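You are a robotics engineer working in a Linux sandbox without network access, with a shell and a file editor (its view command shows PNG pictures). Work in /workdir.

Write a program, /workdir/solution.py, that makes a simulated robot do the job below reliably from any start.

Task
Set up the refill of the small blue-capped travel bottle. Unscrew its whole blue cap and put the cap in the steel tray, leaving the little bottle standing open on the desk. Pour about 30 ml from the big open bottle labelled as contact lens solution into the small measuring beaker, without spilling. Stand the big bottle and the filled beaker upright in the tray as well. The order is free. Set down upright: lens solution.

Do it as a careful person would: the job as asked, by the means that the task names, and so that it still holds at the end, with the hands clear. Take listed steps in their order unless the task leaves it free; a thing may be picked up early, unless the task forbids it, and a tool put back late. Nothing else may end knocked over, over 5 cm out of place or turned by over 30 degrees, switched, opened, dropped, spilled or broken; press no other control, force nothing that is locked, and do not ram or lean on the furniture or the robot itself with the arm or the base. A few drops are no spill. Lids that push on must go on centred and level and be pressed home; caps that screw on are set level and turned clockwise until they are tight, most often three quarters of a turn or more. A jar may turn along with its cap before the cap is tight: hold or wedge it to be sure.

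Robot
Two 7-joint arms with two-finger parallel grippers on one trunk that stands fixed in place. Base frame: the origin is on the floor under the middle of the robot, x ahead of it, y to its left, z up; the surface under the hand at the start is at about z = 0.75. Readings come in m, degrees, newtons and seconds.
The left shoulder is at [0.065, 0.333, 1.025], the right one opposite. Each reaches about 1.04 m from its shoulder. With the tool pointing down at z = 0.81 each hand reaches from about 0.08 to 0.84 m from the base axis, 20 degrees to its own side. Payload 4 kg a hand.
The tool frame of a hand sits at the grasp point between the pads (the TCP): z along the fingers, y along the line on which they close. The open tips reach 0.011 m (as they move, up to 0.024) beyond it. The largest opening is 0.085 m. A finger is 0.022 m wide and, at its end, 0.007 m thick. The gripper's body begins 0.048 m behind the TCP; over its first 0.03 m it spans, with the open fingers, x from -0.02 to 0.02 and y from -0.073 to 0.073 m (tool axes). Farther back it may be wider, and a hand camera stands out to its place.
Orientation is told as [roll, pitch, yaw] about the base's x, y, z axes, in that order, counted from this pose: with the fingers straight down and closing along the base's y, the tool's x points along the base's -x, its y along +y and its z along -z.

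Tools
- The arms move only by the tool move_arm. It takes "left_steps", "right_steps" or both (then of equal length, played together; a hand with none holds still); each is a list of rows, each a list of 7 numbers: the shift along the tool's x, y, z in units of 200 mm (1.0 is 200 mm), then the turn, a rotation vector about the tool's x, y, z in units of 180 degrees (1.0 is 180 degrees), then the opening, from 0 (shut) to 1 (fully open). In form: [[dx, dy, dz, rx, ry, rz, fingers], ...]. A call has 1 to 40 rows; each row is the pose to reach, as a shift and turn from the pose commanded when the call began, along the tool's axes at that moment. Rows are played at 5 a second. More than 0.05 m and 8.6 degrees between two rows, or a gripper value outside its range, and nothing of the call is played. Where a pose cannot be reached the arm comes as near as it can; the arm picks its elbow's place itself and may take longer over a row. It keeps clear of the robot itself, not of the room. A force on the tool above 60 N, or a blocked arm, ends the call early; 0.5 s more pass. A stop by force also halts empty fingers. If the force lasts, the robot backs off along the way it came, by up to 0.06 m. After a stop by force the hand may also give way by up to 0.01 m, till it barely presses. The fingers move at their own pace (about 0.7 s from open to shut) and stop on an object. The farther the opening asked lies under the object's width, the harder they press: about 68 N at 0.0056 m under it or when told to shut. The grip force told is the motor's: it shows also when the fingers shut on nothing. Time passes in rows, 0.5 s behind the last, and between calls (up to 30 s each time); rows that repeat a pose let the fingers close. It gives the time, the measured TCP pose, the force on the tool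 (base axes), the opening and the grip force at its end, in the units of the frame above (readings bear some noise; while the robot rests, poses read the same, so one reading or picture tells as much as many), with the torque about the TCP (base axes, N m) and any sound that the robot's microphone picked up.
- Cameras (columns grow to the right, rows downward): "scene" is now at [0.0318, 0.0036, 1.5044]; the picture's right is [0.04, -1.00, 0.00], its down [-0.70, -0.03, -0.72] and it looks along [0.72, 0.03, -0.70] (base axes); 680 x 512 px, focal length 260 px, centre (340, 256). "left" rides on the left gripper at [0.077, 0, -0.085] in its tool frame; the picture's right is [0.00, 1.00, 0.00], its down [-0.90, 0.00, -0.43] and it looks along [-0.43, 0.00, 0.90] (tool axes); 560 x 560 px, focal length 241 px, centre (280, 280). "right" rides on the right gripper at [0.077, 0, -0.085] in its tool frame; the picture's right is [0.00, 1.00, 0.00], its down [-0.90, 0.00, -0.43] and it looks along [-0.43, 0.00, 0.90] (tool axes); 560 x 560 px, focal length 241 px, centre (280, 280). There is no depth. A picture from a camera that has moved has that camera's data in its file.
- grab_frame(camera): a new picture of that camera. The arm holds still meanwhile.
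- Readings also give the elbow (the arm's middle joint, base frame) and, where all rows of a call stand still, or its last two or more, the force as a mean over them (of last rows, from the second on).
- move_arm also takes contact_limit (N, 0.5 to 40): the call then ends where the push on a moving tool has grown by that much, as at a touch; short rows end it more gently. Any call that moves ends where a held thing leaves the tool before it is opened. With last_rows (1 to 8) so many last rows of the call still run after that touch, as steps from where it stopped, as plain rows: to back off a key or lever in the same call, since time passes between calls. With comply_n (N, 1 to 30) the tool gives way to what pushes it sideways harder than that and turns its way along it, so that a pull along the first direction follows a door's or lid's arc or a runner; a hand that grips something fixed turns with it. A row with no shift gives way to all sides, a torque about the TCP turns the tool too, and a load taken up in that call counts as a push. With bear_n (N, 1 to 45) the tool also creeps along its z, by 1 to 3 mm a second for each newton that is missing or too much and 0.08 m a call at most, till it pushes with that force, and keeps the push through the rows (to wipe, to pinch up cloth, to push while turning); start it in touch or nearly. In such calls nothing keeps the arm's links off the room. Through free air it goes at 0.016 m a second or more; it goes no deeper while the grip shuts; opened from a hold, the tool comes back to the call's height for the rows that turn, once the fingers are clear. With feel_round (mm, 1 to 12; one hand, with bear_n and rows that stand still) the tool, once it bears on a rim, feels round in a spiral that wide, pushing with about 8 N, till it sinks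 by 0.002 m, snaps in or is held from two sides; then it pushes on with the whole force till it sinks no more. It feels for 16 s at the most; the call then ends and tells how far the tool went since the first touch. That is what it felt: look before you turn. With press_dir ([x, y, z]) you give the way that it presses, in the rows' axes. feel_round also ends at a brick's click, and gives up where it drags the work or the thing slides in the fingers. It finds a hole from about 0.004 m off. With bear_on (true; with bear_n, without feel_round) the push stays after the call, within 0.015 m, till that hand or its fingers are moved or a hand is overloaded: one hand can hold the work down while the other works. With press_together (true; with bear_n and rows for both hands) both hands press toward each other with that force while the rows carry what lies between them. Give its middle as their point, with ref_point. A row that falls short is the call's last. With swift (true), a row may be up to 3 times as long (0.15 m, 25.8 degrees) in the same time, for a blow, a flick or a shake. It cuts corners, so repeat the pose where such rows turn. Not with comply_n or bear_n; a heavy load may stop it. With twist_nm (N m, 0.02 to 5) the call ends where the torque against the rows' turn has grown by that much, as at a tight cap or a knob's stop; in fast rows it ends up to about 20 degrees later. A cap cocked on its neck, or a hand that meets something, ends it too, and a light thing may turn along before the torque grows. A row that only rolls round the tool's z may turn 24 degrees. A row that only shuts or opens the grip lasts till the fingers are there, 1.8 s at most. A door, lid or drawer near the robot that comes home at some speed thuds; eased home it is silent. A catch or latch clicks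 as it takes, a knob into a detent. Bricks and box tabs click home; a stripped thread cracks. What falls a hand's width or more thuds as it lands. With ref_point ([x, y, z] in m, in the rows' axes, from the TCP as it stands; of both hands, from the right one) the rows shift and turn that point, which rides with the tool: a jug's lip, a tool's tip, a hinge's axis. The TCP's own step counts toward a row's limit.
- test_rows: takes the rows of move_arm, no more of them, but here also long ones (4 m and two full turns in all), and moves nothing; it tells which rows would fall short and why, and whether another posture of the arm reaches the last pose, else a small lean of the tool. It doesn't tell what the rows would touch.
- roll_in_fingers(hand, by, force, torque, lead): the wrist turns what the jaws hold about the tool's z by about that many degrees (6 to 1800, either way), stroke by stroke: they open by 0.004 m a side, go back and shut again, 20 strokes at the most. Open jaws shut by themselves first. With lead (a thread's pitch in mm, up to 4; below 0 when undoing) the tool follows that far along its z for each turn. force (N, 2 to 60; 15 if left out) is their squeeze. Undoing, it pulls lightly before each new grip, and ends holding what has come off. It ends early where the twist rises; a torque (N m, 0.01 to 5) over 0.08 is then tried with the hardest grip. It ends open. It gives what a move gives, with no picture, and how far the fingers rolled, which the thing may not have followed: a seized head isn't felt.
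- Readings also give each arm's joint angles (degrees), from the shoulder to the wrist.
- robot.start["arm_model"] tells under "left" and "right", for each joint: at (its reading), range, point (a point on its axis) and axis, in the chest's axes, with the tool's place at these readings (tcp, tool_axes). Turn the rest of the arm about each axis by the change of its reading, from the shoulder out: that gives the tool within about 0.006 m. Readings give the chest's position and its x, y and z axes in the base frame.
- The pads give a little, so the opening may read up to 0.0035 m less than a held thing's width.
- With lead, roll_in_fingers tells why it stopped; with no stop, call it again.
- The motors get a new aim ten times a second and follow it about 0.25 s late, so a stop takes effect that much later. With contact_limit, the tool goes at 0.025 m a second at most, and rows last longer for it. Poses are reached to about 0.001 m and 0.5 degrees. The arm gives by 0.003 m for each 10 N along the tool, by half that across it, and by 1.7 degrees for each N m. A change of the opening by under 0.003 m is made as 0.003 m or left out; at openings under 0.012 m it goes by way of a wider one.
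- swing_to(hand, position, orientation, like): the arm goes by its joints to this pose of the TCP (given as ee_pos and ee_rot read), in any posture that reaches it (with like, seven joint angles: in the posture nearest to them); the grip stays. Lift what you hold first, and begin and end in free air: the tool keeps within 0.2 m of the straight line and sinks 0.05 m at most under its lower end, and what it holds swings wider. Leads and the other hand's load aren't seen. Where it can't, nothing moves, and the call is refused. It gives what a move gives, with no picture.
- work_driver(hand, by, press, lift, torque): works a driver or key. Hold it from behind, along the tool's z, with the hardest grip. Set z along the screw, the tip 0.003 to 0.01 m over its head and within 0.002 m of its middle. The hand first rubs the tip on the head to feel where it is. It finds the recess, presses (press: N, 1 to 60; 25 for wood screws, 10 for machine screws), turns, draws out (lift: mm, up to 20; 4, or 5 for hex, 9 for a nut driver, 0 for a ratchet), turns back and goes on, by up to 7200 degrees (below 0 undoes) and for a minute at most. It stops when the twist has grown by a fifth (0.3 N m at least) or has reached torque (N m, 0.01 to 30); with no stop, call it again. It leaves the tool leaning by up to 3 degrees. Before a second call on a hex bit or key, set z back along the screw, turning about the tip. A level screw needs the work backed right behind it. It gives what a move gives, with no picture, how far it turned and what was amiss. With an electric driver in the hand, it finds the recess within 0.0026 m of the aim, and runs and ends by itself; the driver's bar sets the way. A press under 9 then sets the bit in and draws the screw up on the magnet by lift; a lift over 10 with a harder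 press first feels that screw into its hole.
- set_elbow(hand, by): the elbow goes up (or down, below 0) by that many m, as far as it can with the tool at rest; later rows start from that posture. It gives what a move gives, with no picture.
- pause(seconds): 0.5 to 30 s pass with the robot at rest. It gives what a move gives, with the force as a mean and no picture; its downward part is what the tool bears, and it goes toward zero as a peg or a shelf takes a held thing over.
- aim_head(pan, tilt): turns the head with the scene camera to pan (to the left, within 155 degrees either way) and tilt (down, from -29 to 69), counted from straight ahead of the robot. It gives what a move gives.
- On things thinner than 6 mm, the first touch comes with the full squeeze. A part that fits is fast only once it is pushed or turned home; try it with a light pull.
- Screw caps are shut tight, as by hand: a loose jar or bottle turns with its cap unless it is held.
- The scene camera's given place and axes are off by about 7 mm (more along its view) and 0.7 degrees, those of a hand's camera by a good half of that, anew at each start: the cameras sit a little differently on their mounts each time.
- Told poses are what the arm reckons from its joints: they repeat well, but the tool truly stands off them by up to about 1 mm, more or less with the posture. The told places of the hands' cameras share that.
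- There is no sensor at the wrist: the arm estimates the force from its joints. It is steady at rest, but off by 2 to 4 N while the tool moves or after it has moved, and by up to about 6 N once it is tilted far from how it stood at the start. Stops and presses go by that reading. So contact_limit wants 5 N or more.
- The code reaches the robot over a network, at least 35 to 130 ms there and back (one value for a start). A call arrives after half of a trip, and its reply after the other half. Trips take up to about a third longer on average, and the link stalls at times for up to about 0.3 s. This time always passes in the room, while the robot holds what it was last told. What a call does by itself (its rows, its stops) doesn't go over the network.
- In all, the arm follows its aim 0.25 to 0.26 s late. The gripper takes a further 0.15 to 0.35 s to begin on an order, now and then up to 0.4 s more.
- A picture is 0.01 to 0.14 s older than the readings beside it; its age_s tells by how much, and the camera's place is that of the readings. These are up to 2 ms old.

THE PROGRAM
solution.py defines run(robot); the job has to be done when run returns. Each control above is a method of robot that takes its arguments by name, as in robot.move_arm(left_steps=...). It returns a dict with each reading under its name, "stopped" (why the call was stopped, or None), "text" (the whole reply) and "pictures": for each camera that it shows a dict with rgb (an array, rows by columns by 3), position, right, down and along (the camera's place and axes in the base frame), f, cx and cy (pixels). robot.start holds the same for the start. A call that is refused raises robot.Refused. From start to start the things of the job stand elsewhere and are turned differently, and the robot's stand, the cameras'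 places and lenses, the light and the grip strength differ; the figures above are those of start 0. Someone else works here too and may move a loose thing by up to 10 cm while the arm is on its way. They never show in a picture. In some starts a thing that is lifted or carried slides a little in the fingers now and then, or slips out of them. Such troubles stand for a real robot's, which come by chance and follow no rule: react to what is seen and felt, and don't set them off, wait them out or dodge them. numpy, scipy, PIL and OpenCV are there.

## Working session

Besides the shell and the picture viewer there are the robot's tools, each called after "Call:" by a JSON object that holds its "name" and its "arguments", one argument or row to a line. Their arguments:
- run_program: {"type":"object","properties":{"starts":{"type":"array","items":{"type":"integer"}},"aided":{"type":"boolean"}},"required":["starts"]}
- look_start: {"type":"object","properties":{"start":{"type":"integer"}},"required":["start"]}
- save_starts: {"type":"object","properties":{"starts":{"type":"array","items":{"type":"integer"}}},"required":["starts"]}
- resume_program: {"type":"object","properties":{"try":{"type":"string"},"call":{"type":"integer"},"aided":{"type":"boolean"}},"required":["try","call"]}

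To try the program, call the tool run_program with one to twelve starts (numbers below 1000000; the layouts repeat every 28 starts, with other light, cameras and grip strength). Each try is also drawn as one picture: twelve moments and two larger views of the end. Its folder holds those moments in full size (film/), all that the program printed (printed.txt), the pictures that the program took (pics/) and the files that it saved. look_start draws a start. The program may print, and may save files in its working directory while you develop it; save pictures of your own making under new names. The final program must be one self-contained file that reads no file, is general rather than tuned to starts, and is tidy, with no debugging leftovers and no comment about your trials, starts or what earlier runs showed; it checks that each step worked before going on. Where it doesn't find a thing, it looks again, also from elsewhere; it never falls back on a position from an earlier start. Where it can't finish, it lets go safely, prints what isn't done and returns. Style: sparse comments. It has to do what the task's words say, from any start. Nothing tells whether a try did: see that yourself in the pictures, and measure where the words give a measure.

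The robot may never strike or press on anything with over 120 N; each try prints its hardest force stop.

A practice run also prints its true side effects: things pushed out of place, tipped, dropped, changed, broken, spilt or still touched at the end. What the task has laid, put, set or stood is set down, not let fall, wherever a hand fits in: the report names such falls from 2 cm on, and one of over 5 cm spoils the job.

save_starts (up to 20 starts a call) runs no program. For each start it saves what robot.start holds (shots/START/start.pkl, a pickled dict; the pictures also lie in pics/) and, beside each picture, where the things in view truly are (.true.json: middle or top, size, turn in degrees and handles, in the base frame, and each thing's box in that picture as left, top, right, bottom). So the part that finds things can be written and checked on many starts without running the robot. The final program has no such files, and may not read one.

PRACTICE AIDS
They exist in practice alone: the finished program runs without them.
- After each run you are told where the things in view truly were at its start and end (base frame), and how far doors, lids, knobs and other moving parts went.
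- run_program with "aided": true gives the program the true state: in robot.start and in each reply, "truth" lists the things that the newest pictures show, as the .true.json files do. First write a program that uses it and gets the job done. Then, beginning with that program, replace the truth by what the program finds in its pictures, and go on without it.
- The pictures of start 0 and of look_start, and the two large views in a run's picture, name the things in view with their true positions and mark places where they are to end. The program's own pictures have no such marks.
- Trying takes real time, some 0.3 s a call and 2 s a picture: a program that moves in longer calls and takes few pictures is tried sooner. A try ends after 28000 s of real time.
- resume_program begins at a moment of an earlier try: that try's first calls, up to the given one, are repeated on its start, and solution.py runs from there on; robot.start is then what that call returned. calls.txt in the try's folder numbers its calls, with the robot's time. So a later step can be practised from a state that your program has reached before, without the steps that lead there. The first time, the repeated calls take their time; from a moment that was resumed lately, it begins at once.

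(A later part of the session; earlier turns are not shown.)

```bash
cd /workdir; ls; ls src dev runs | head -100; wc -l src/*.py; cat build.sh
```

```text
__pycache__
build.sh
dev
mont.py
pics
runs
shots
solution.py
src
start0
tab.py
v
dev:
b_aided.py
base0.py
cal.py
cal2.py
data.py
e1.py
e2.py
e3.py
e4.py
e5.py
e6.py
explore1.py
f1.py
g1.py
k1.py
kin.py
mock.py
mount.pkl
o1.py
ov.py
pk.py
pv.py
room.py
s1.py
s2.py
truths.py
v2.py
vis.py
viz.py

runs:
003_start0
004_start1
005_start1
006_start1
007_start1
008_start0
009_start0
010_start11
010_start14
010_start2
010_start3
011_start1
011_start10
011_start17
011_start22
011_start3
011_start4
011_start5
011_start7
012_start28
012_start29
012_start30
012_start31
012_start32
012_start33
012_start34
012_start35
012_start36
012_start37
012_start38
012_start39
013_start40
013_start41
013_start42
013_start43
013_start44
013_start45
013_start46
013_start47
013_start48
013_start49
013_start50
013_start51
014_start52
014_start53
014_start54
014_start55
014_start60
014_start62
014_start64
014_start65
014_start68
014_start69
014_start75
014_start76

src:
a_core.py
b_see.py
c_plan.py
d_job.py
  410 src/a_core.py
  225 src/b_see.py
  204 src/c_plan.py
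  235 src/d_job.py
 1074 total
#!/bin/bash
cd /workdir
if [ "$1" = aided ]; then cat src/a_core.py dev/b_aided.py src/c_plan.py src/d_job.py > solution.py
else cat src/a_core.py src/b_see.py src/c_plan.py src/d_job.py > solution.py; fi
python3 -m py_compile solution.py && wc -l solution.py
```

```bash
cd /workdir; cat src/a_core.py
```

```text
"""Sets up the refill of the travel bottle: cap off, 30 ml into the beaker, all into the tray."""
import itertools
import warnings

import cv2
import numpy as np
from scipy import ndimage, optimize
from scipy.spatial.transform import Rotation

DESK = 0.75
TRAY_FLOOR = DESK + 0.003
FULL_GAP = 0.085
TRAVEL_HEIGHT = 1.06
UP = np.array([0.0, 0.0, 1.0])
TOOL_DOWN = np.diag([-1.0, 1.0, -1.0])
HAND_CAMERA = np.array([0.077, 0.0, -0.085])
REST = np.array([-26.0, -12.0, 1.0, 116.0, -50.0, 52.0, 76.0])

# Hulls as upright cylinders: (shift along the thing's long side, radius, top).
HULLS = {
    "bottle": [(-0.02, 0.025, 0.172), (0.02, 0.025, 0.172), (0.0, 0.02, 0.184), (0.0, 0.014, 0.212)],
    "beaker": [(0.0, 0.025, 0.062)],
    "travel": [(0.0, 0.014, 0.09)],
    "cap": [(0.0, 0.014, 0.026)],
}


class Trouble(Exception):
    """A step did not work."""


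def vec(*values):
    return np.array(values, float)


def heading(az):
    return vec(np.cos(np.radians(az)), np.sin(np.radians(az)), 0.0)


def bearing(v):
    return float(np.degrees(np.arctan2(v[1], v[0])))


def wrap(angle, period=360.0):
    return (angle + period / 2) % period - period / 2


def turn(axis, degrees):
    return Rotation.from_rotvec(np.asarray(axis, float) * np.radians(degrees)).as_matrix()


def aim(az, dip):
    """Tool axes for fingers that point along az and dip under the level, with the camera on top."""
    c, s, h = np.cos(np.radians(dip)), np.sin(np.radians(dip)), heading(az)
    return np.column_stack([h * s + UP * c, vec(h[1], -h[0], 0.0), h * c - UP * s])


def backed(pose, back=0.0, up=0.0):
    return pose[0] - pose[1][:, 2] * back + UP * up, pose[1]


def raised(pose, height=TRAVEL_HEIGHT):
    return backed(pose, up=max(0.0, height - pose[0][2]))


class Thing:
    """An upright thing: the middle of its foot and the bearing of its long side."""

    def __init__(self, kind, foot, yaw=0.0):
        self.kind, self.foot, self.yaw = kind, np.array(foot, float), float(yaw)

    def cylinders(self):
        return [(*(self.foot + heading(self.yaw) * shift)[:2], radius, self.foot[2] + top)
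                for shift, radius, top in HULLS[self.kind]]

    def balls(self):
        out = []
        for shift, radius, top in HULLS[self.kind]:
            low = radius if shift or len(HULLS[self.kind]) == 1 else top - radius
            for z in np.linspace(low, top - radius, 1 + int(np.ceil(abs(top - radius - low) / 0.035))):
                out.append((*(self.foot + heading(self.yaw) * shift + UP * z), radius))
        return np.array(out)


def hand_balls(gap):
    """Balls (x, y, z, radius) round fingers, gripper, cameras and wrist, in the tool frame."""
    half = gap / 2
    paired = [(0.005, half + 0.004, 0.01, 0.007), (-0.005, half + 0.004, 0.01, 0.007),
              (0, half + 0.006, -0.01, 0.012), (0, half + 0.011, -0.035, 0.016),
              (0, 0.04 + 0.24 * gap, -0.05, 0.013), (0, 0.046 + 0.1 * gap, -0.078, 0.017),
              (0, 0.02, -0.078, 0.024), (0.058, 0.022, -0.16, 0.028)]
    middle = [(0.082, 0, -0.097, 0.022), (0, 0, -0.115, 0.04), (0, 0, -0.16, 0.047),
              (0, 0, -0.21, 0.048), (0, 0, -0.26, 0.05), (0, 0, -0.31, 0.075)]
    return np.array(paired + [(x, -y, z, r) for x, y, z, r in paired] + middle)


def placed(balls, p, R):
    """Balls given in the tool frame, for a batch of tool poses."""
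    centres = p[:, None] + balls[..., :3] @ R.transpose(0, 2, 1)
    return np.concatenate([centres, np.broadcast_to(balls[..., 3:], centres.shape[:2] + (1,))], 2)


def in_tool(balls, pose):
    return np.column_stack([(balls[:, :3] - pose[0]) @ pose[1], balls[:, 3]])


class Chain:
    """Kinematics of one arm, for batches of joint angles in degrees."""

    def __init__(self, model, chest):
        self.at = np.array(model["at"])
        self.low, self.high = np.array(model["range"]).T
        self.point = np.array(model["point"]) + chest
        self.axis = np.array(model["axis"]) / np.linalg.norm(model["axis"], axis=1)[:, None]
        self.tcp = np.array(model["tcp"]) + chest
        self.tool = Rotation.from_matrix(np.array(model["tool_axes"]).T).as_matrix()
        self.cross = np.cross(np.eye(3), self.axis[:, None])
        tcp, self.upright, points, axes = (v[0] for v in self.forward(np.zeros((1, 7))))
        self.signs = np.sign(axes.sum(1))
        self.shoulder = points[1]
        self.upper, self.fore, self.wrist = np.diff([points[1, 2], points[3, 2], points[5, 2], tcp[2]])

    def forward(self, Q):
        a = np.radians(Q - self.at)[..., None, None]
        turns = np.eye(3) + np.sin(a) * self.cross + (1 - np.cos(a)) * (self.cross @ self.cross)
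        R, t, points, axes = np.tile(np.eye(3), (len(Q), 1, 1)), np.zeros((len(Q), 3)), [], []
        for i in range(7):
            points.append(R @ self.point[i] + t)
            axes.append(R @ self.axis[i])
            R = R @ turns[:, i]
            t = points[-1] - R @ self.point[i]
        return R @ self.tcp + t, R @ self.tool, np.stack(points, 1), np.stack(axes, 1)

    def follow(self, Q, p, R, rounds=2):
        """The least joint motion to a nearby pose, as the arm makes it; also the error left."""
        for k in range(rounds + 1):
            now, axes_now, points, axes = self.forward(Q)
            E = R @ axes_now.transpose(0, 2, 1)
            miss = np.concatenate([p - now, (E[:, [2, 0, 1], [1, 2, 0]] - E[:, [1, 2, 0], [2, 0, 1]]) / 2], 1)
            if k == rounds:
                return Q, np.linalg.norm(miss * [1, 1, 1, 0.2, 0.2, 0.2], axis=1)
            J = np.concatenate([np.cross(axes, now[:, None] - points), axes], 2)
            Q = Q + np.degrees(J @ np.linalg.solve(J.transpose(0, 2, 1) @ J + 1e-4 * np.eye(6), miss[..., None]))[..., 0]

    def postures(self, p, R):
        """Joint angles that reach each pose, for a fan of elbow places, and the poses' numbers."""
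        swivels = np.radians(np.arange(-80, 81, 20))
        index, swivel = np.repeat(np.arange(len(p)), len(swivels)), np.tile(swivels, len(p))[:, None]
        p, R = p[index], R[index]
        reach = p - R[:, :, 2] * self.wrist - self.shoulder
        far = np.linalg.norm(reach, axis=1, keepdims=True)
        line = reach / far
        side = np.cross(UP, line)
        side /= np.linalg.norm(side, axis=1, keepdims=True)
        out = np.cross(line, side) * np.cos(swivel) + side * np.sin(swivel)
        cos = np.clip((self.upper ** 2 + far ** 2 - self.fore ** 2) / (2 * self.upper * far), -0.999, 0.999)
        upper = line * cos + out * np.sqrt(1 - cos ** 2)
        fold = line * np.sqrt(1 - cos ** 2) - out * cos
        bend = np.arccos(np.clip((far ** 2 - self.upper ** 2 - self.fore ** 2) / (2 * self.upper * self.fore), -1, 1))
        first = Rotation.from_matrix(np.stack([fold, np.cross(upper, fold), upper], 2))
        rest = (first * Rotation.from_rotvec(bend * [0, 1, 0])).inv() * Rotation.from_matrix(R @ self.upright.T)
        with warnings.catch_warnings():
            warnings.simplefilter("ignore")
            Q = np.column_stack([first.as_euler("ZYZ", True), np.degrees(bend), rest.as_euler("ZYZ", True)])
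        for joints in (slice(0, 3), slice(4, 7)):
            other = Q.copy()
            other[:, joints] = Q[:, joints] * [1, -1, 1] + [180, 0, 180]
            Q, index, p, R = (np.concatenate(v) for v in ((Q, other), (index, index), (p, p), (R, R)))
        Q = wrap(Q) * self.signs
        keep = (self.slack(Q) > 0) & (np.abs(Q[:, 0]) < 115) & (np.abs(Q[:, 2]) < 135)
        Q, miss = self.follow(Q[keep], p[keep], R[keep], 4)
        good = (miss < 0.001) & (self.slack(Q) > 3)
        return Q[good], index[keep][good]

    def slack(self, Q):
        return np.minimum(np.minimum(Q - self.low, self.high - Q).min(1), Q[:, 3] - 10)

    def balls(self, Q, gap):
        p, R, points, _ = self.forward(Q)
        links = [(3, 5, 0.7, 0.052), (3, 5, 0.35, 0.055), (3, 5, 0.0, 0.085), (1, 3, 0.7, 0.06), (1, 3, 0.4, 0.06)]
        arm = [np.column_stack([points[:, a] + (points[:, b] - points[:, a]) * t, np.full(len(Q), r)])
               for a, b, t, r in links]
        return np.concatenate([placed(hand_balls(gap), p, R), np.stack(arm, 1)], 1)


class Room:
    """What an arm has to keep clear of: the walls, upright cylinders and the balls of the other arm."""

    def __init__(self, limits, cylinders, other):
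        self.limits, self.cylinders, self.other = limits, cylinders, other

    def clearance(self, balls, desk=True):
        x, y, z, r = np.moveaxis(balls.astype(np.float32), -1, 0)
        right, back = self.limits
        room = np.minimum(y - right, back - x)
        room = np.minimum(room, np.maximum(x - 0.16, z - 0.92))
        room = np.minimum(room, np.hypot(x, y) - 0.15)
        if desk:
            room = np.minimum(room, z - DESK + 0.015)
        for cx, cy, radius, top in self.cylinders:
            near = z - r < top + 0.05
            aside, above = np.hypot(x[near] - cx, y[near] - cy) - radius, z[near] - top
            away = np.where((aside > 0) & (above > 0), np.hypot(aside, above), np.maximum(aside, above))
            room[near] = np.minimum(room[near], away)
        box = [(v.min() - 0.15, v.max() + 0.15) for v in (x, y, z)]
        for *centre, radius in self.other:
            if all(low < c < high for c, (low, high) in zip(centre, box)):
                away = np.sqrt((x - centre[0]) ** 2 + (y - centre[1]) ** 2 + (z - centre[2]) ** 2)
                room = np.minimum(room, away - radius - 0.005)
        return (room - r).min(-1)


class Route:
    """Poses that a hand passes in straight lines, what they cost, and notes for whoever walks them."""

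    def __init__(self, poses, cost=0.0, load=None, **notes):
        self.poses, self.cost, self.load = poses, cost, load
        self.__dict__.update(notes)


def crowding(clearance):
    return 6.0 * np.clip(1 - clearance / 0.03, 0, None) ** 2


def straining(slack):
    return 2.0 * np.clip(1 - slack / 20.0, 0, None) ** 2


class Hand:
    """One arm: its readings, its moves and the choice among routes."""

    def __init__(self, robot, readings, name):
        self.robot, self.readings, self.name = robot, readings, name
        self.chain = Chain(readings["arm_model"][name], np.array(readings["chest position"]))
        self.opening = min(self.gap, FULL_GAP)
        self.held, self.trail = None, []

    @property
    def gap(self):
        return self.readings[self.name + "_finger_gap"]

    @property
    def joints(self):
        return np.array(self.readings[self.name + "_joint angles"])

    @property
    def pose(self):
        axes = Rotation.from_euler("xyz", self.readings[self.name + "_ee_rot"], degrees=True).as_matrix()
        return np.array(self.readings[self.name + "_ee_pos"]), axes @ TOOL_DOWN

    def balls(self):
        balls = self.chain.balls(self.joints[None], self.gap)[0]
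        if self.held is None:
            return balls
        p, R = self.pose
        return np.concatenate([balls, placed(self.held, p[None], R[None])[0]])

    def play(self, steps, **options):
        """Plays (shift, rotation vector) steps in the tool's axes; returns why it stopped early, or None."""
        rows = [[*map(float, shift / 0.2), *map(float, spin / np.pi), self.opening / FULL_GAP] for shift, spin in steps]
        self.readings.update(self.robot.move_arm(**{self.name + "_steps": rows}, **options))
        return self.readings["stopped"]

    def move(self, poses, stride=0.03, twist=6.0, hold=0, **options):
        """Goes through the poses in straight lines; returns why it stopped early, or None."""
        rows, (p, R) = [], self.pose
        for goal, axes in poses:
            spin = Rotation.from_matrix(R.T @ axes).as_rotvec()
            n = int(max(np.linalg.norm(goal - p) / stride, np.degrees(np.linalg.norm(spin)) / twist)) + 1
            rows += [(p + (goal - p) * k / n, R @ Rotation.from_rotvec(spin * k / n).as_matrix()) for k in range(1, n + 1)]
            p, R = goal, axes
        rows += [rows[-1]] * hold
        p, R = self.pose
        while rows:
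            steps = [(R.T @ (goal - p), Rotation.from_matrix(R.T @ axes).as_rotvec()) for goal, axes in rows[:40]]
            steps = list(itertools.takewhile(lambda step: np.linalg.norm(step[1]) < 2.8, steps))
            if self.play(steps, **options):
                return self.readings["stopped"]
            (p, R), rows = rows[len(steps) - 1], rows[len(steps):]
        return None

    def nudge(self, before, after, rows=1, hold=0):
        """Makes the move that lies between two poses, from wherever the tool was last told to be."""
        p, R = before
        shift, spin = R.T @ (after[0] - p), Rotation.from_matrix(R.T @ after[1]).as_rotvec()
        if self.play([(shift * t, spin * t) for t in np.minimum(np.arange(1, rows + hold + 1) / rows, 1)]):
            raise Trouble(f"the {self.name} hand was stopped: {self.readings['stopped']}")

    def go(self, poses, **options):
        """Like move, but a stop or a missed goal is a trouble."""
        stopped = self.move(poses, **options)
        if not stopped and self.misses(poses[-1]) > 0.0015:
            stopped = self.move(poses[-1:], hold=1)
        if stopped or self.misses(poses[-1]) > 0.008:
            raise Trouble(f"the {self.name} hand did not get there ({stopped or 'out of reach'})")
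        self.trail += poses

    def misses(self, pose):
        p, R = self.pose
        return max(np.linalg.norm(p - pose[0]), 0.1 * Rotation.from_matrix(R.T @ pose[1]).magnitude())

    def fingers(self, opening):
        self.opening = min(max(opening, 0.0), FULL_GAP)
        self.play([(np.zeros(3), np.zeros(3))] * 2)

    def swing(self, goal):
        """Goes along the straight line in joint space, in parts short enough to stay on it."""
        start = self.joints
        parts = int(np.ceil((np.abs(goal - start) * [1, 1, 1, 1, 0.8, 0.8, 0.4]).max() / 50 + 1e-6))
        for k in range(1, parts + 1):
            joints = start + (goal - start) * k / parts
            p, R, _, _ = self.chain.forward(joints[None])
            with warnings.catch_warnings():
                warnings.simplefilter("ignore")
                angles = Rotation.from_matrix(R[0] @ TOOL_DOWN).as_euler("xyz", degrees=True)
            try:
                self.readings.update(self.robot.swing_to(hand=self.name, position=p[0].tolist(),
                                                         orientation=angles.tolist(), like=joints.tolist()))
            except self.robot.Refused as refusal:
                if k == parts:
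                    raise Trouble(f"the {self.name} arm could not swing: {refusal}")
                continue
            if self.readings["stopped"]:
                raise Trouble(f"the {self.name} arm was stopped: {self.readings['stopped']}")

    def swing_clearance(self, start, goals, room):
        steps = np.linspace(0.08, 1, 13)
        return np.min([room.clearance(self.chain.balls(start + (goals - start) * t, FULL_GAP)) for t in steps], 0)

    def reach(self, goal, room):
        """Swings to these joint angles, by a detour where the straight line is not clear."""
        start = self.joints
        if np.abs(goal - start).max() < 2:
            return
        detours = np.random.default_rng(0).normal(size=(400, 7)) * np.linspace(0, 45, 400)[:, None]
        vias = np.clip((start + goal) / 2 + detours, self.chain.low + 8, self.chain.high - 8)
        clear = np.minimum(self.swing_clearance(start, vias, room), self.swing_clearance(goal, vias, room))
        ends = room.clearance(self.chain.balls(np.array([start, goal]), FULL_GAP)).min()
        best = np.argmin(np.abs(detours).max(1) / 30 + 100 * np.clip(min(ends, 0.04) - clear, 0, None))
        if clear[best] < min(ends - 0.005, 0.005):
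            raise Trouble(f"there is no free way for the {self.name} arm")
        for joints in [vias[best]] * bool(best) + [goal]:
            self.swing(joints)

    def rank(self, routes, legs, start=None):
        """The routes that can be walked, the best first, each with the joint angles along it.

        legs gives (room, finger gap, loaded) for the way to each pose. Without start, the posture at the
        first pose is chosen too.
        """
        p = np.array([[pose[0] for pose in route.poses] for route in routes])
        R = np.array([[pose[1] for pose in route.poses] for route in routes])
        loads = np.array([route.load for route in routes]) if routes[0].load is not None else None
        if start is None:
            Q, which = self.chain.postures(p[:, 0], R[:, 0])
        else:
            Q, which = np.tile(start, (len(routes), 1)), np.arange(len(routes))
        trail = Q[:, None]
        clear, slack, effort = np.full(len(Q), 1.0), np.full(len(Q), 90.0), np.zeros(len(Q))
        for leg, (room, gap, loaded) in enumerate(legs):
            before = max(leg - 1, 0)
            spins = Rotation.from_matrix(R[:, before].transpose(0, 2, 1) @ R[:, leg]).as_rotvec()
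            shifts = p[:, leg] - p[:, before]
            n = int(max(np.linalg.norm(shifts, axis=1).max() / 0.04, np.linalg.norm(spins, axis=1).max() / 0.2)) + 1
            for t in np.arange(1, n + 1) / n:
                if not len(Q):
                    return []
                at = (p[:, before] + shifts * t)[which]
                axes = (R[:, before] @ Rotation.from_rotvec(spins * t).as_matrix())[which]
                new, miss = self.chain.follow(Q, at, axes)
                jump = np.abs(new - Q).max(1)
                clear = np.minimum(clear, room.clearance(self.chain.balls(new, gap)))
                if loaded:
                    clear = np.minimum(clear, room.clearance(placed(loads[which], at, axes), desk=False))
                slack = np.minimum(slack, self.chain.slack(new))
                effort += jump / 400 + np.clip(jump - 15, 0, None) / 10
                alive = (miss < 0.003) & (clear > 0.002) & (slack > 3) & (jump < 35)
                Q, which, trail, clear, slack, effort = (v[alive] for v in (new, which, trail, clear, slack, effort))
            trail = np.concatenate([trail, Q[:, None]], 1)
        cost = np.array([route.cost for route in routes])[which] + crowding(clear) + straining(slack) + effort
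        if start is None:
            cost += np.abs(trail[:, 0] - self.joints).max(1) / 400
        return [Route(**{**routes[which[k]].__dict__, "cost": cost[k], "joints": trail[k, 1:], "clear": clear[k],
                         "hand": self}) for k in np.argsort(cost)[:300]]

    def choose(self, routes, legs, swing_room=None):
        """The cheapest route, or None. With swing_room the arm may first swing to any posture."""
        bound = np.zeros(len(routes))
        for leg, (room, gap, _) in enumerate(legs):
            poses = np.array([np.append(route.poses[leg][0], route.poses[leg][1]) for route in routes])
            _, first, inverse = np.unique(poses.round(4), axis=0, return_index=True, return_inverse=True)
            Q, which = self.chain.postures(poses[first, :3], poses[first, 3:].reshape(-1, 3, 3))
            least = np.full(len(first), np.inf)
            if len(Q):
                clear = room.clearance(self.chain.balls(Q, gap))
                np.minimum.at(least, which, np.where(clear > 0, crowding(clear) + straining(self.chain.slack(Q)), np.inf))
            bound = np.maximum(bound, least[inverse.ravel()])
        bound += [route.cost for route in routes]
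        order, best = [k for k in np.argsort(bound, kind="stable") if np.isfinite(bound[k])], None
        for at in range(0, min(len(order), 1500), 50):
            if best and best.cost < bound[order[at]] + 1.5 + at / 150:
                break
            ranked = self.rank([routes[k] for k in order[at:at + 50]], legs, None if swing_room else self.joints)
            if ranked and swing_room:
                clear = self.swing_clearance(self.joints, np.array([route.joints[0] for route in ranked]), swing_room)
                for route, room_left in zip(ranked, clear):
                    route.cost += crowding(room_left - 0.01)
                ranked = [route for route, room_left in zip(ranked, clear) if room_left > 0.01]
            best = min(ranked + [best] * bool(best), key=lambda route: route.cost, default=None)
        return best
```

```bash
cd /workdir; cat src/b_see.py; cat dev/b_aided.py
```

```text
PALE, COLOUR = ((0.0, 0.3, 0.7),), ((0.6, 0.0, 0.0), (0.0, 0.6, 0.0), (0.0, 0.0, 0.6))


def section(z, a, b, n, power=2.0):
    """Points round a level superellipse."""
    c, s = a * np.cos(np.arange(n) * 2 * np.pi / n), b * np.sin(np.arange(n) * 2 * np.pi / n)
    scale = (np.abs(c / a) ** power + np.abs(s / b) ** power) ** (-1 / power)
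    return np.column_stack([c * scale, s * scale, np.full(n, z)])


def loop(points):
    """A short wire through each point of a closed line."""
    tangents = np.roll(points, -1, 0) - np.roll(points, 1, 0)
    return np.stack([points - tangents * 0.05, points + tangents * 0.05], 1)


def line(start, end, n):
    points = np.linspace(start, end, n + 1, axis=-2)
    return np.stack([points[..., :-1, :], points[..., 1:, :]], -2)


def pad_wires(half):
    one = np.concatenate([line((0.0095, half + 0.0005, 0.0093), (0.0095, half + 0.005, 0.0093), 4),
                          line((0.007, half, 0.0103), (-0.006, half, 0.0103), 6),
                          line((-0.0105, half, 0.005), (-0.0105, half, -0.022), 10),
                          line((0.0105, half + 0.0067, 0.006), (0.0105, half + 0.0067, -0.001), 3)])
    return np.concatenate([one, one * [1, -1, 1]])


def climb(score, start, steps, reach=2, rounds=3):
    """The best place near start and its score: a grid of so many steps each way, then finer ones."""
    best = np.array(start, float)
    for k in range(rounds):
        spans = [np.arange(-n, n + 1) * step / 2 ** k if step else [0.0]
                 for step, n in zip(steps, np.broadcast_to(1 if k else reach, len(steps)))]
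        tried = best + np.array(list(itertools.product(*spans)))
        values = np.concatenate([score(tried[at:at + 4000]) for at in range(0, len(tried), 4000)])
        best = tried[values.argmax()]
    return best, float(values.max())


class View:
    """A picture, its camera, and maps of its edges, bright lines and tints. The robot's own balls are blanked."""

    def __init__(self, picture, position, balls=()):
        self.rgb, self.position, self.maps = picture["rgb"].astype(np.float32), position, {}
        self.axes = np.column_stack([picture["right"], picture["down"], picture["along"]])
        self.f, self.centre = picture["f"], np.float32([picture["cx"], picture["cy"]]) - 0.5
        height, width = self.rgb.shape[:2]
        pixels = np.dstack(np.meshgrid(np.arange(1.5, width, 4), np.arange(1.5, height, 4)))
        rays = np.dstack([(pixels - self.centre) / self.f, np.ones(pixels.shape[:2])]) @ self.axes.T
        rays /= np.linalg.norm(rays, axis=2, keepdims=True)
        free = np.ones(rays.shape[:2], np.float32)
        for *centre, radius in balls:
            away = centre - position
            if away @ away > 1.5 * radius ** 2:
                free[rays @ away > np.sqrt(away @ away - radius ** 2)] = 0
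        self.free = cv2.resize(free, (width, height))

    def pixels(self, local):
        return self.centre + np.float32(self.f) * local[..., :2] / np.maximum(local[..., 2:], np.float32(0.01))

    def sample(self, image, points):
        """Values of a map at a table of points in the base frame."""
        return cv2.remap(image, self.pixels(np.float32((points - self.position) @ self.axes)), None, cv2.INTER_LINEAR)

    def map(self, make, *arguments):
        if (make, arguments) not in self.maps:
            self.maps[make, arguments] = make(self, *arguments)
        return self.maps[make, arguments]

    def edges(self, blur, mixes):
        """How strongly and which way the picture steps at each pixel, as a doubled angle."""
        tensor = 0
        for mix in mixes:
            grey = cv2.GaussianBlur(self.rgb @ np.float32(mix), (0, 0), 0.6)
            gx, gy = cv2.Scharr(grey, -1, 1, 0) / 32, cv2.Scharr(grey, -1, 0, 1) / 32
            tensor = tensor + np.dstack([gx * gx - gy * gy, 2 * gx * gy, gx * gx + gy * gy])
        tensor = cv2.GaussianBlur(tensor, (0, 0), blur)
        contrast = (tensor[..., 2] + cv2.GaussianBlur(tensor[..., 2], (0, 0), 2 * blur + 1)) / 2 + 6
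        return tensor * np.float32([1, 1, 0]) * (self.free / contrast)[..., None]

    def ridges(self, blur):
        """Like edges, for thin bright lines."""
        grey = cv2.GaussianBlur(self.rgb @ np.float32(PALE[0]), (0, 0), blur)
        xx, yy, xy = (cv2.Sobel(grey, -1, *order) * (-blur ** 2 / 4) for order in ((2, 0), (0, 2), (1, 1)))
        contrast = np.sqrt(cv2.GaussianBlur(xx * xx + yy * yy + 2 * xy * xy, (0, 0), 3 * blur)) + 3
        return np.dstack([(xx - yy) / 2, xy, (xx + yy) / 2]) * (self.free / contrast)[..., None]

    def tint(self):
        """Blue against red: low on wood, about nought on glass and steel, high on the cap."""
        red, green, blue = np.moveaxis(np.log(cv2.GaussianBlur(self.rgb, (0, 0), 0.7) + 4), -1, 0)
        return 0.6 * blue + 0.4 * green - red


class Sight:
    """Compares a view with a model at many poses; each method gives one mean for each pose."""

    def __init__(self, view, feet, axes, blur):
        self.view, self.blur = view, blur
        self.turns = np.float32(np.swapaxes(axes, -1, -2) @ view.axes)
        self.shifts = np.float32((feet - view.position) @ view.axes)[:, None]
        self.eye = -(self.turns @ np.swapaxes(self.shifts, 1, 2))[..., 0]

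    def pixels(self, points):
        return self.view.pixels(np.float32(points) @ self.turns + self.shifts)

    def along(self, image, wires):
        first, last = self.pixels(wires[..., 0, :]), self.pixels(wires[..., 1, :])
        dx, dy = np.moveaxis(last - first, -1, 0)
        a, b, c = np.moveaxis(cv2.remap(image, (first + last) / 2, None, cv2.INTER_LINEAR), -1, 0)
        return (c + (a * (dy * dy - dx * dx) - 2 * b * dx * dy) / (dx * dx + dy * dy + 1e-9)).mean(-1)

    def edge(self, wires, mixes=PALE):
        return self.along(self.view.map(View.edges, self.blur, mixes), wires)

    def ridge(self, wires):
        return self.along(self.view.map(View.ridges, self.blur + 0.2), wires)

    def tint(self, points, low, high):
        """The share of the points that lie on a tint above the ramp from low to high."""
        pixels = self.pixels(points)
        tint, free = (cv2.remap(image, pixels, None, cv2.INTER_LINEAR) for image in (self.view.map(View.tint), self.view.free))
        return (np.clip((tint - low) / (high - low), 0, 1) * free + (1 - free) / 2).mean(-1)

    def sides(self, lower, upper, n):
        """The two lines that bound, from here, the wall between two sections."""
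        across = (self.eye[:, :1] * upper[:, 1] - self.eye[:, 1:2] * upper[:, 0]) / \
            ((self.eye[:, :2] ** 2).sum(1, keepdims=True) - self.eye[:, :2] @ upper[:, :2].T + 1e-9)
        return np.concatenate([line(lower[k], upper[k], n) for k in (across.argmin(1), across.argmax(1))], 1)

    def half(self, points, side):
        """The near (1) or far (-1) half of a section."""
        middle = (self.eye[:, :2] @ points[:, :2].T * side).argmax(1)
        return loop(points)[(middle[:, None] + np.arange(-len(points) // 4, len(points) // 4 + 1)) % len(points)]

    def halo(self, z, radius, n=10):
        """Points on a circle round the axis that faces the camera."""
        toward = self.eye - UP * z
        across = np.cross(toward, UP) + 1e-6
        basis = np.stack([across, np.cross(toward, across)], 1)
        return section(0, radius, radius, n)[:, :2] @ (basis / np.linalg.norm(basis, axis=2, keepdims=True)) + UP * z


def flask(z, n=32):
    return section(z, 0.0407, 0.0215, n, 3.6)


def circle(z, radius, n=24):
    return section(z, radius, radius, n)


def neck_match(s):
    return 0.6 * s.ridge(loop(flask(0.17))) + 0.4 * s.ridge(loop(circle(0.192, 0.0141, 16)))


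def bottle_match(s):
    return 0.6 * neck_match(s) + 0.3 * s.edge(s.sides(flask(0.01), flask(0.16), 7)) + 0.1 * s.edge(s.half(flask(0.003, 16), 1))


def rim_match(s):
    return s.ridge(loop(circle(0.0623, 0.0245, 32)))


def beaker_match(s):
    outline = s.edge(s.sides(circle(0.004, 0.021), circle(0.056, 0.0247), 4)) + s.edge(loop(circle(0.001, 0.0203, 16)))
    return 0.5 * rim_match(s) + 0.25 * outline + 0.3 * (s.tint(s.halo(0.031, 0.012, 6), -0.7, -0.3) - 1)


def blue_match(s, bottom):
    lower, upper = circle(bottom, 0.0115), circle(bottom + 0.0255, 0.0115)
    outline = np.concatenate([s.sides(lower, upper, 5), s.half(lower, 1), s.half(upper, -1)], 1)
    inside, outside = s.halo(bottom + 0.013, 0.006, 6), s.halo(bottom + 0.013, 0.024)
    return 0.5 * s.edge(outline, COLOUR) + 0.6 * (s.tint(inside, -0.05, 0.45) - s.tint(outside, -0.05, 0.45))


def vial_match(s):
    body = s.edge(s.sides(circle(0.004, 0.0137), circle(0.056, 0.0137), 7))
    return 0.7 * body + 0.3 * s.edge(s.half(circle(0.001, 0.0135), 1))


def tray_match(s):
    inside, rim, outside = (section(0.017, 0.135 + more, 0.085 + more, 48, 14.0) for more in (-0.008, 0, 0.01))
    return 0.6 * s.edge(loop(rim), COLOUR) + 0.6 * (s.tint(inside, -0.7, -0.1) - s.tint(outside, -0.7, -0.1))


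MATCHES = {"bottle": bottle_match, "beaker": beaker_match, "travel": lambda s: blue_match(s, 0.064), "vial": vial_match,
           "cap": lambda s: blue_match(s, 0.0), "tray": tray_match}


def scores(view, match, poses, blur):
    """Scores for poses (x, y, z, yaw)."""
    return match(Sight(view, poses[:, :3], Rotation.from_rotvec(np.radians(poses[:, 3:]) * UP).as_matrix(), blur))


def desk_grid(step, z=DESK, near=0.28, far=1.2, right=-0.75, left=0.7):
    x, y = np.meshgrid(np.arange(near, far, step), np.arange(right, left, step), indexing="ij")
    return np.dstack([x, y, np.full(x.shape, z)])


def wood_at(views, points):
    """Where any of the views shows bare wood."""
    return np.any([(view.sample(view.map(View.tint), points) < -0.55) & (view.sample(view.free, points) > 0.9)
                   for view in views], 0)


def search(views, match, grid, yaws, wanted, play=0.01):
    """The pose on the grid on which the views agree best, each with some play; its score; each view's own place."""
    step = grid[1, 0, 0] - grid[0, 0, 0]
    reach = int(round(play / step))
    disc = cv2.getStructuringElement(cv2.MORPH_ELLIPSE, (2 * reach + 1,) * 2)
    cells = cv2.dilate(np.uint8(wanted), disc) > 0
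    maps = np.full((len(yaws), len(views), *cells.shape), -1, np.float32)
    for (i, yaw), (j, view) in itertools.product(enumerate(yaws), enumerate(views)):
        poses = np.column_stack([grid[cells], np.full(cells.sum(), yaw)])
        maps[i, j][cells] = np.concatenate([scores(view, match, poses[at:at + 4000], 0.8) for at in range(0, len(poses), 4000)])
    agreed = np.array([np.mean([cv2.dilate(one, disc) for one in by_view], 0) for by_view in maps]) * wanted
    i, row, column = np.unravel_index(agreed.argmax(), agreed.shape)
    search.agreed = agreed
    close = np.linalg.norm(grid - grid[row, column], axis=2) <= play + step
    found = [climb(lambda poses: scores(view, match, poses, 0.6), np.append(grid[close][one[close].argmax()], yaws[i]),
                   (step / 2, step / 2, 0, (len(yaws) > 1) * (yaws[-1] - yaws[0]) / len(yaws) / 3)) for view, one in zip(views, maps[i])]
    return [np.array(part) for part in zip(*found)]

import pickle, time
np.set_printoptions(precision=4, suppress=True, linewidth=200)
NAMES = {'lens solution bottle': 'bottle', 'measuring beaker': 'beaker', 'blue-capped travel bottle': 'travel', 'bottle cap': 'cap'}
LOG = open('log.txt', 'w')
def note(*a): print(*a, file=LOG, flush=True)

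class Scene:
    def __init__(s, robot, readings):
        s.robot, s.readings, s.things, s.n = robot, readings, {}, 0
        s.limits, s.clutter, s.truth = (-0.55, 1.0), [(1.4, 0, 1.0, 0.965)], {}
        s.eat(robot.start['truth'])
    def eat(s, truth):
        s.truth.update({t['name']: t for t in truth if 'centre' in t})
        return [t['name'] for t in truth]
    def grab(s, cam, tag):
        rep = s.robot.grab_frame(camera=cam); p = dict(rep['pictures'][cam]); s.seen = s.eat(rep['truth'])
        s.readings['time_s'] = rep.get('time_s', s.readings['time_s'])
        s.pic = dict(p); p['png'] = cv2.imencode('.png', p.pop('rgb')[..., ::-1])[1]
        pickle.dump(dict(p, cam=cam, tag=tag, truth=dict(s.truth), seen=s.seen, state={k: v for k, v in s.readings.items() if k not in ('pictures', 'arm_model', 'truth', 'text')},
                         things={k: (t.foot, t.yaw) for k, t in s.things.items()}), open('d%03d.pkl' % s.n, 'wb')); s.n += 1
    def update(s, only=None):
        for n, k in NAMES.items():
            t = s.truth.get(n)
            if not t or (only and k != only) or (k == 'cap' and t['centre'][2] > 0.79): continue
            z = TRAY_FLOOR if t['foot_top_z'][0] > 0.7515 else DESK
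            if t['tilt'] > 10 and k != 'cap': print('TIPPED', t)
            s.things[k] = Thing(k, [*t['centre'][:2], z], t['yaw'])
    def survey(s):
        if s.n == 0: s.readings.update(s.robot.aim_head(pan=0, tilt=47))
        for cam in ('scene', 'left', 'right'): s.grab(cam, 'survey')
        s.update()
        t = s.truth['steel tray']; s.tray = np.array(t['centre'][:2]), wrap(t['yaw'] - 90, 180) + 90
        s.limits = (-0.55, s.tray[0][0] + 0.53); s.clutter = []
        t = s.truth.get('funnel')
        if t: s.clutter.append((*t['centre'][:2], 0.04, 0.815))
        t, h = s.truth.get('screw pump'), s.truth.get('pump head')
        if t and h:
            c, h = np.array(t['centre'][:2]), np.array(h['centre'][:2])
            s.clutter += [(*(h + (c - h) * f), 0.02 if f < 0.5 else 0.008, 0.786 if f < 0.5 else 0.77) for f in np.linspace(0, 1.8, 10)]
    def look(s, kind, cam):
        s.grab(cam, 'look ' + kind); old = s.things[kind].foot; s.update(kind)
        d = s.things[kind].foot - old
        if np.linalg.norm(d) > 0.002: note('  moved', kind, d)
        return True
    def held(s, kind, hand, tag):
        s.grab(hand.name, 'held %s %s' % (kind, tag))
        t = s.truth.get([n for n in NAMES if NAMES[n] == kind][0])
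        p, R = hand.pose
        if t: note('  held', kind, tag, ((np.array(t['centre']) - p) @ R * 1000).round(1), 'tilt', t['tilt'], 'z', t['foot_top_z'][0], hand.gap)
    def wall(s):
        d, c = s.pic, s.things['beaker'].foot
        a = np.radians(bearing(c - d['position']) + np.linspace(-45, 45, 31)); s.h = np.arange(-0.006, 0.05, 0.0005); r = 0.018 + 0.1 * s.h
        X = np.stack([c[0] + r[:, None] * np.cos(a), c[1] + r[:, None] * np.sin(a), np.broadcast_to(c[2] + s.h[:, None], (len(r), 31))], -1) - d['position']
        w = X @ d['along']
        return cv2.remap(cv2.GaussianBlur(d['rgb'].astype('f4'), (0, 0), 0.7), (d['cx'] - .5 + d['f'] * (X @ d['right']) / w).astype('f4'), (d['cy'] - .5 + d['f'] * (X @ d['down']) / w).astype('f4'), 1)
    def zero_gauge(s):
        s.grab('left', 'pour zero'); s.empty = s.wall()
    def gauge(s, tag):
        s.grab('left', 'pour ' + tag)
        D = np.log((s.wall() + 10) / (s.empty + 10)); D -= np.median(D[s.h > 0.038], (0, 1))
        prof = np.median(np.linalg.norm(D, axis=2), 1)
        wet = np.cumsum(np.clip(prof / 0.05, 0, 2) - 1 + 1e-3); wet -= np.minimum.accumulate(wet)
        if wet.max() < 3: return 0.0
        h = max(s.h[wet.argmax()], 0.002) - 0.001
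        return float(np.pi * (0.018 + 0.05 * h) ** 2 * h * 1e6) + 1
```

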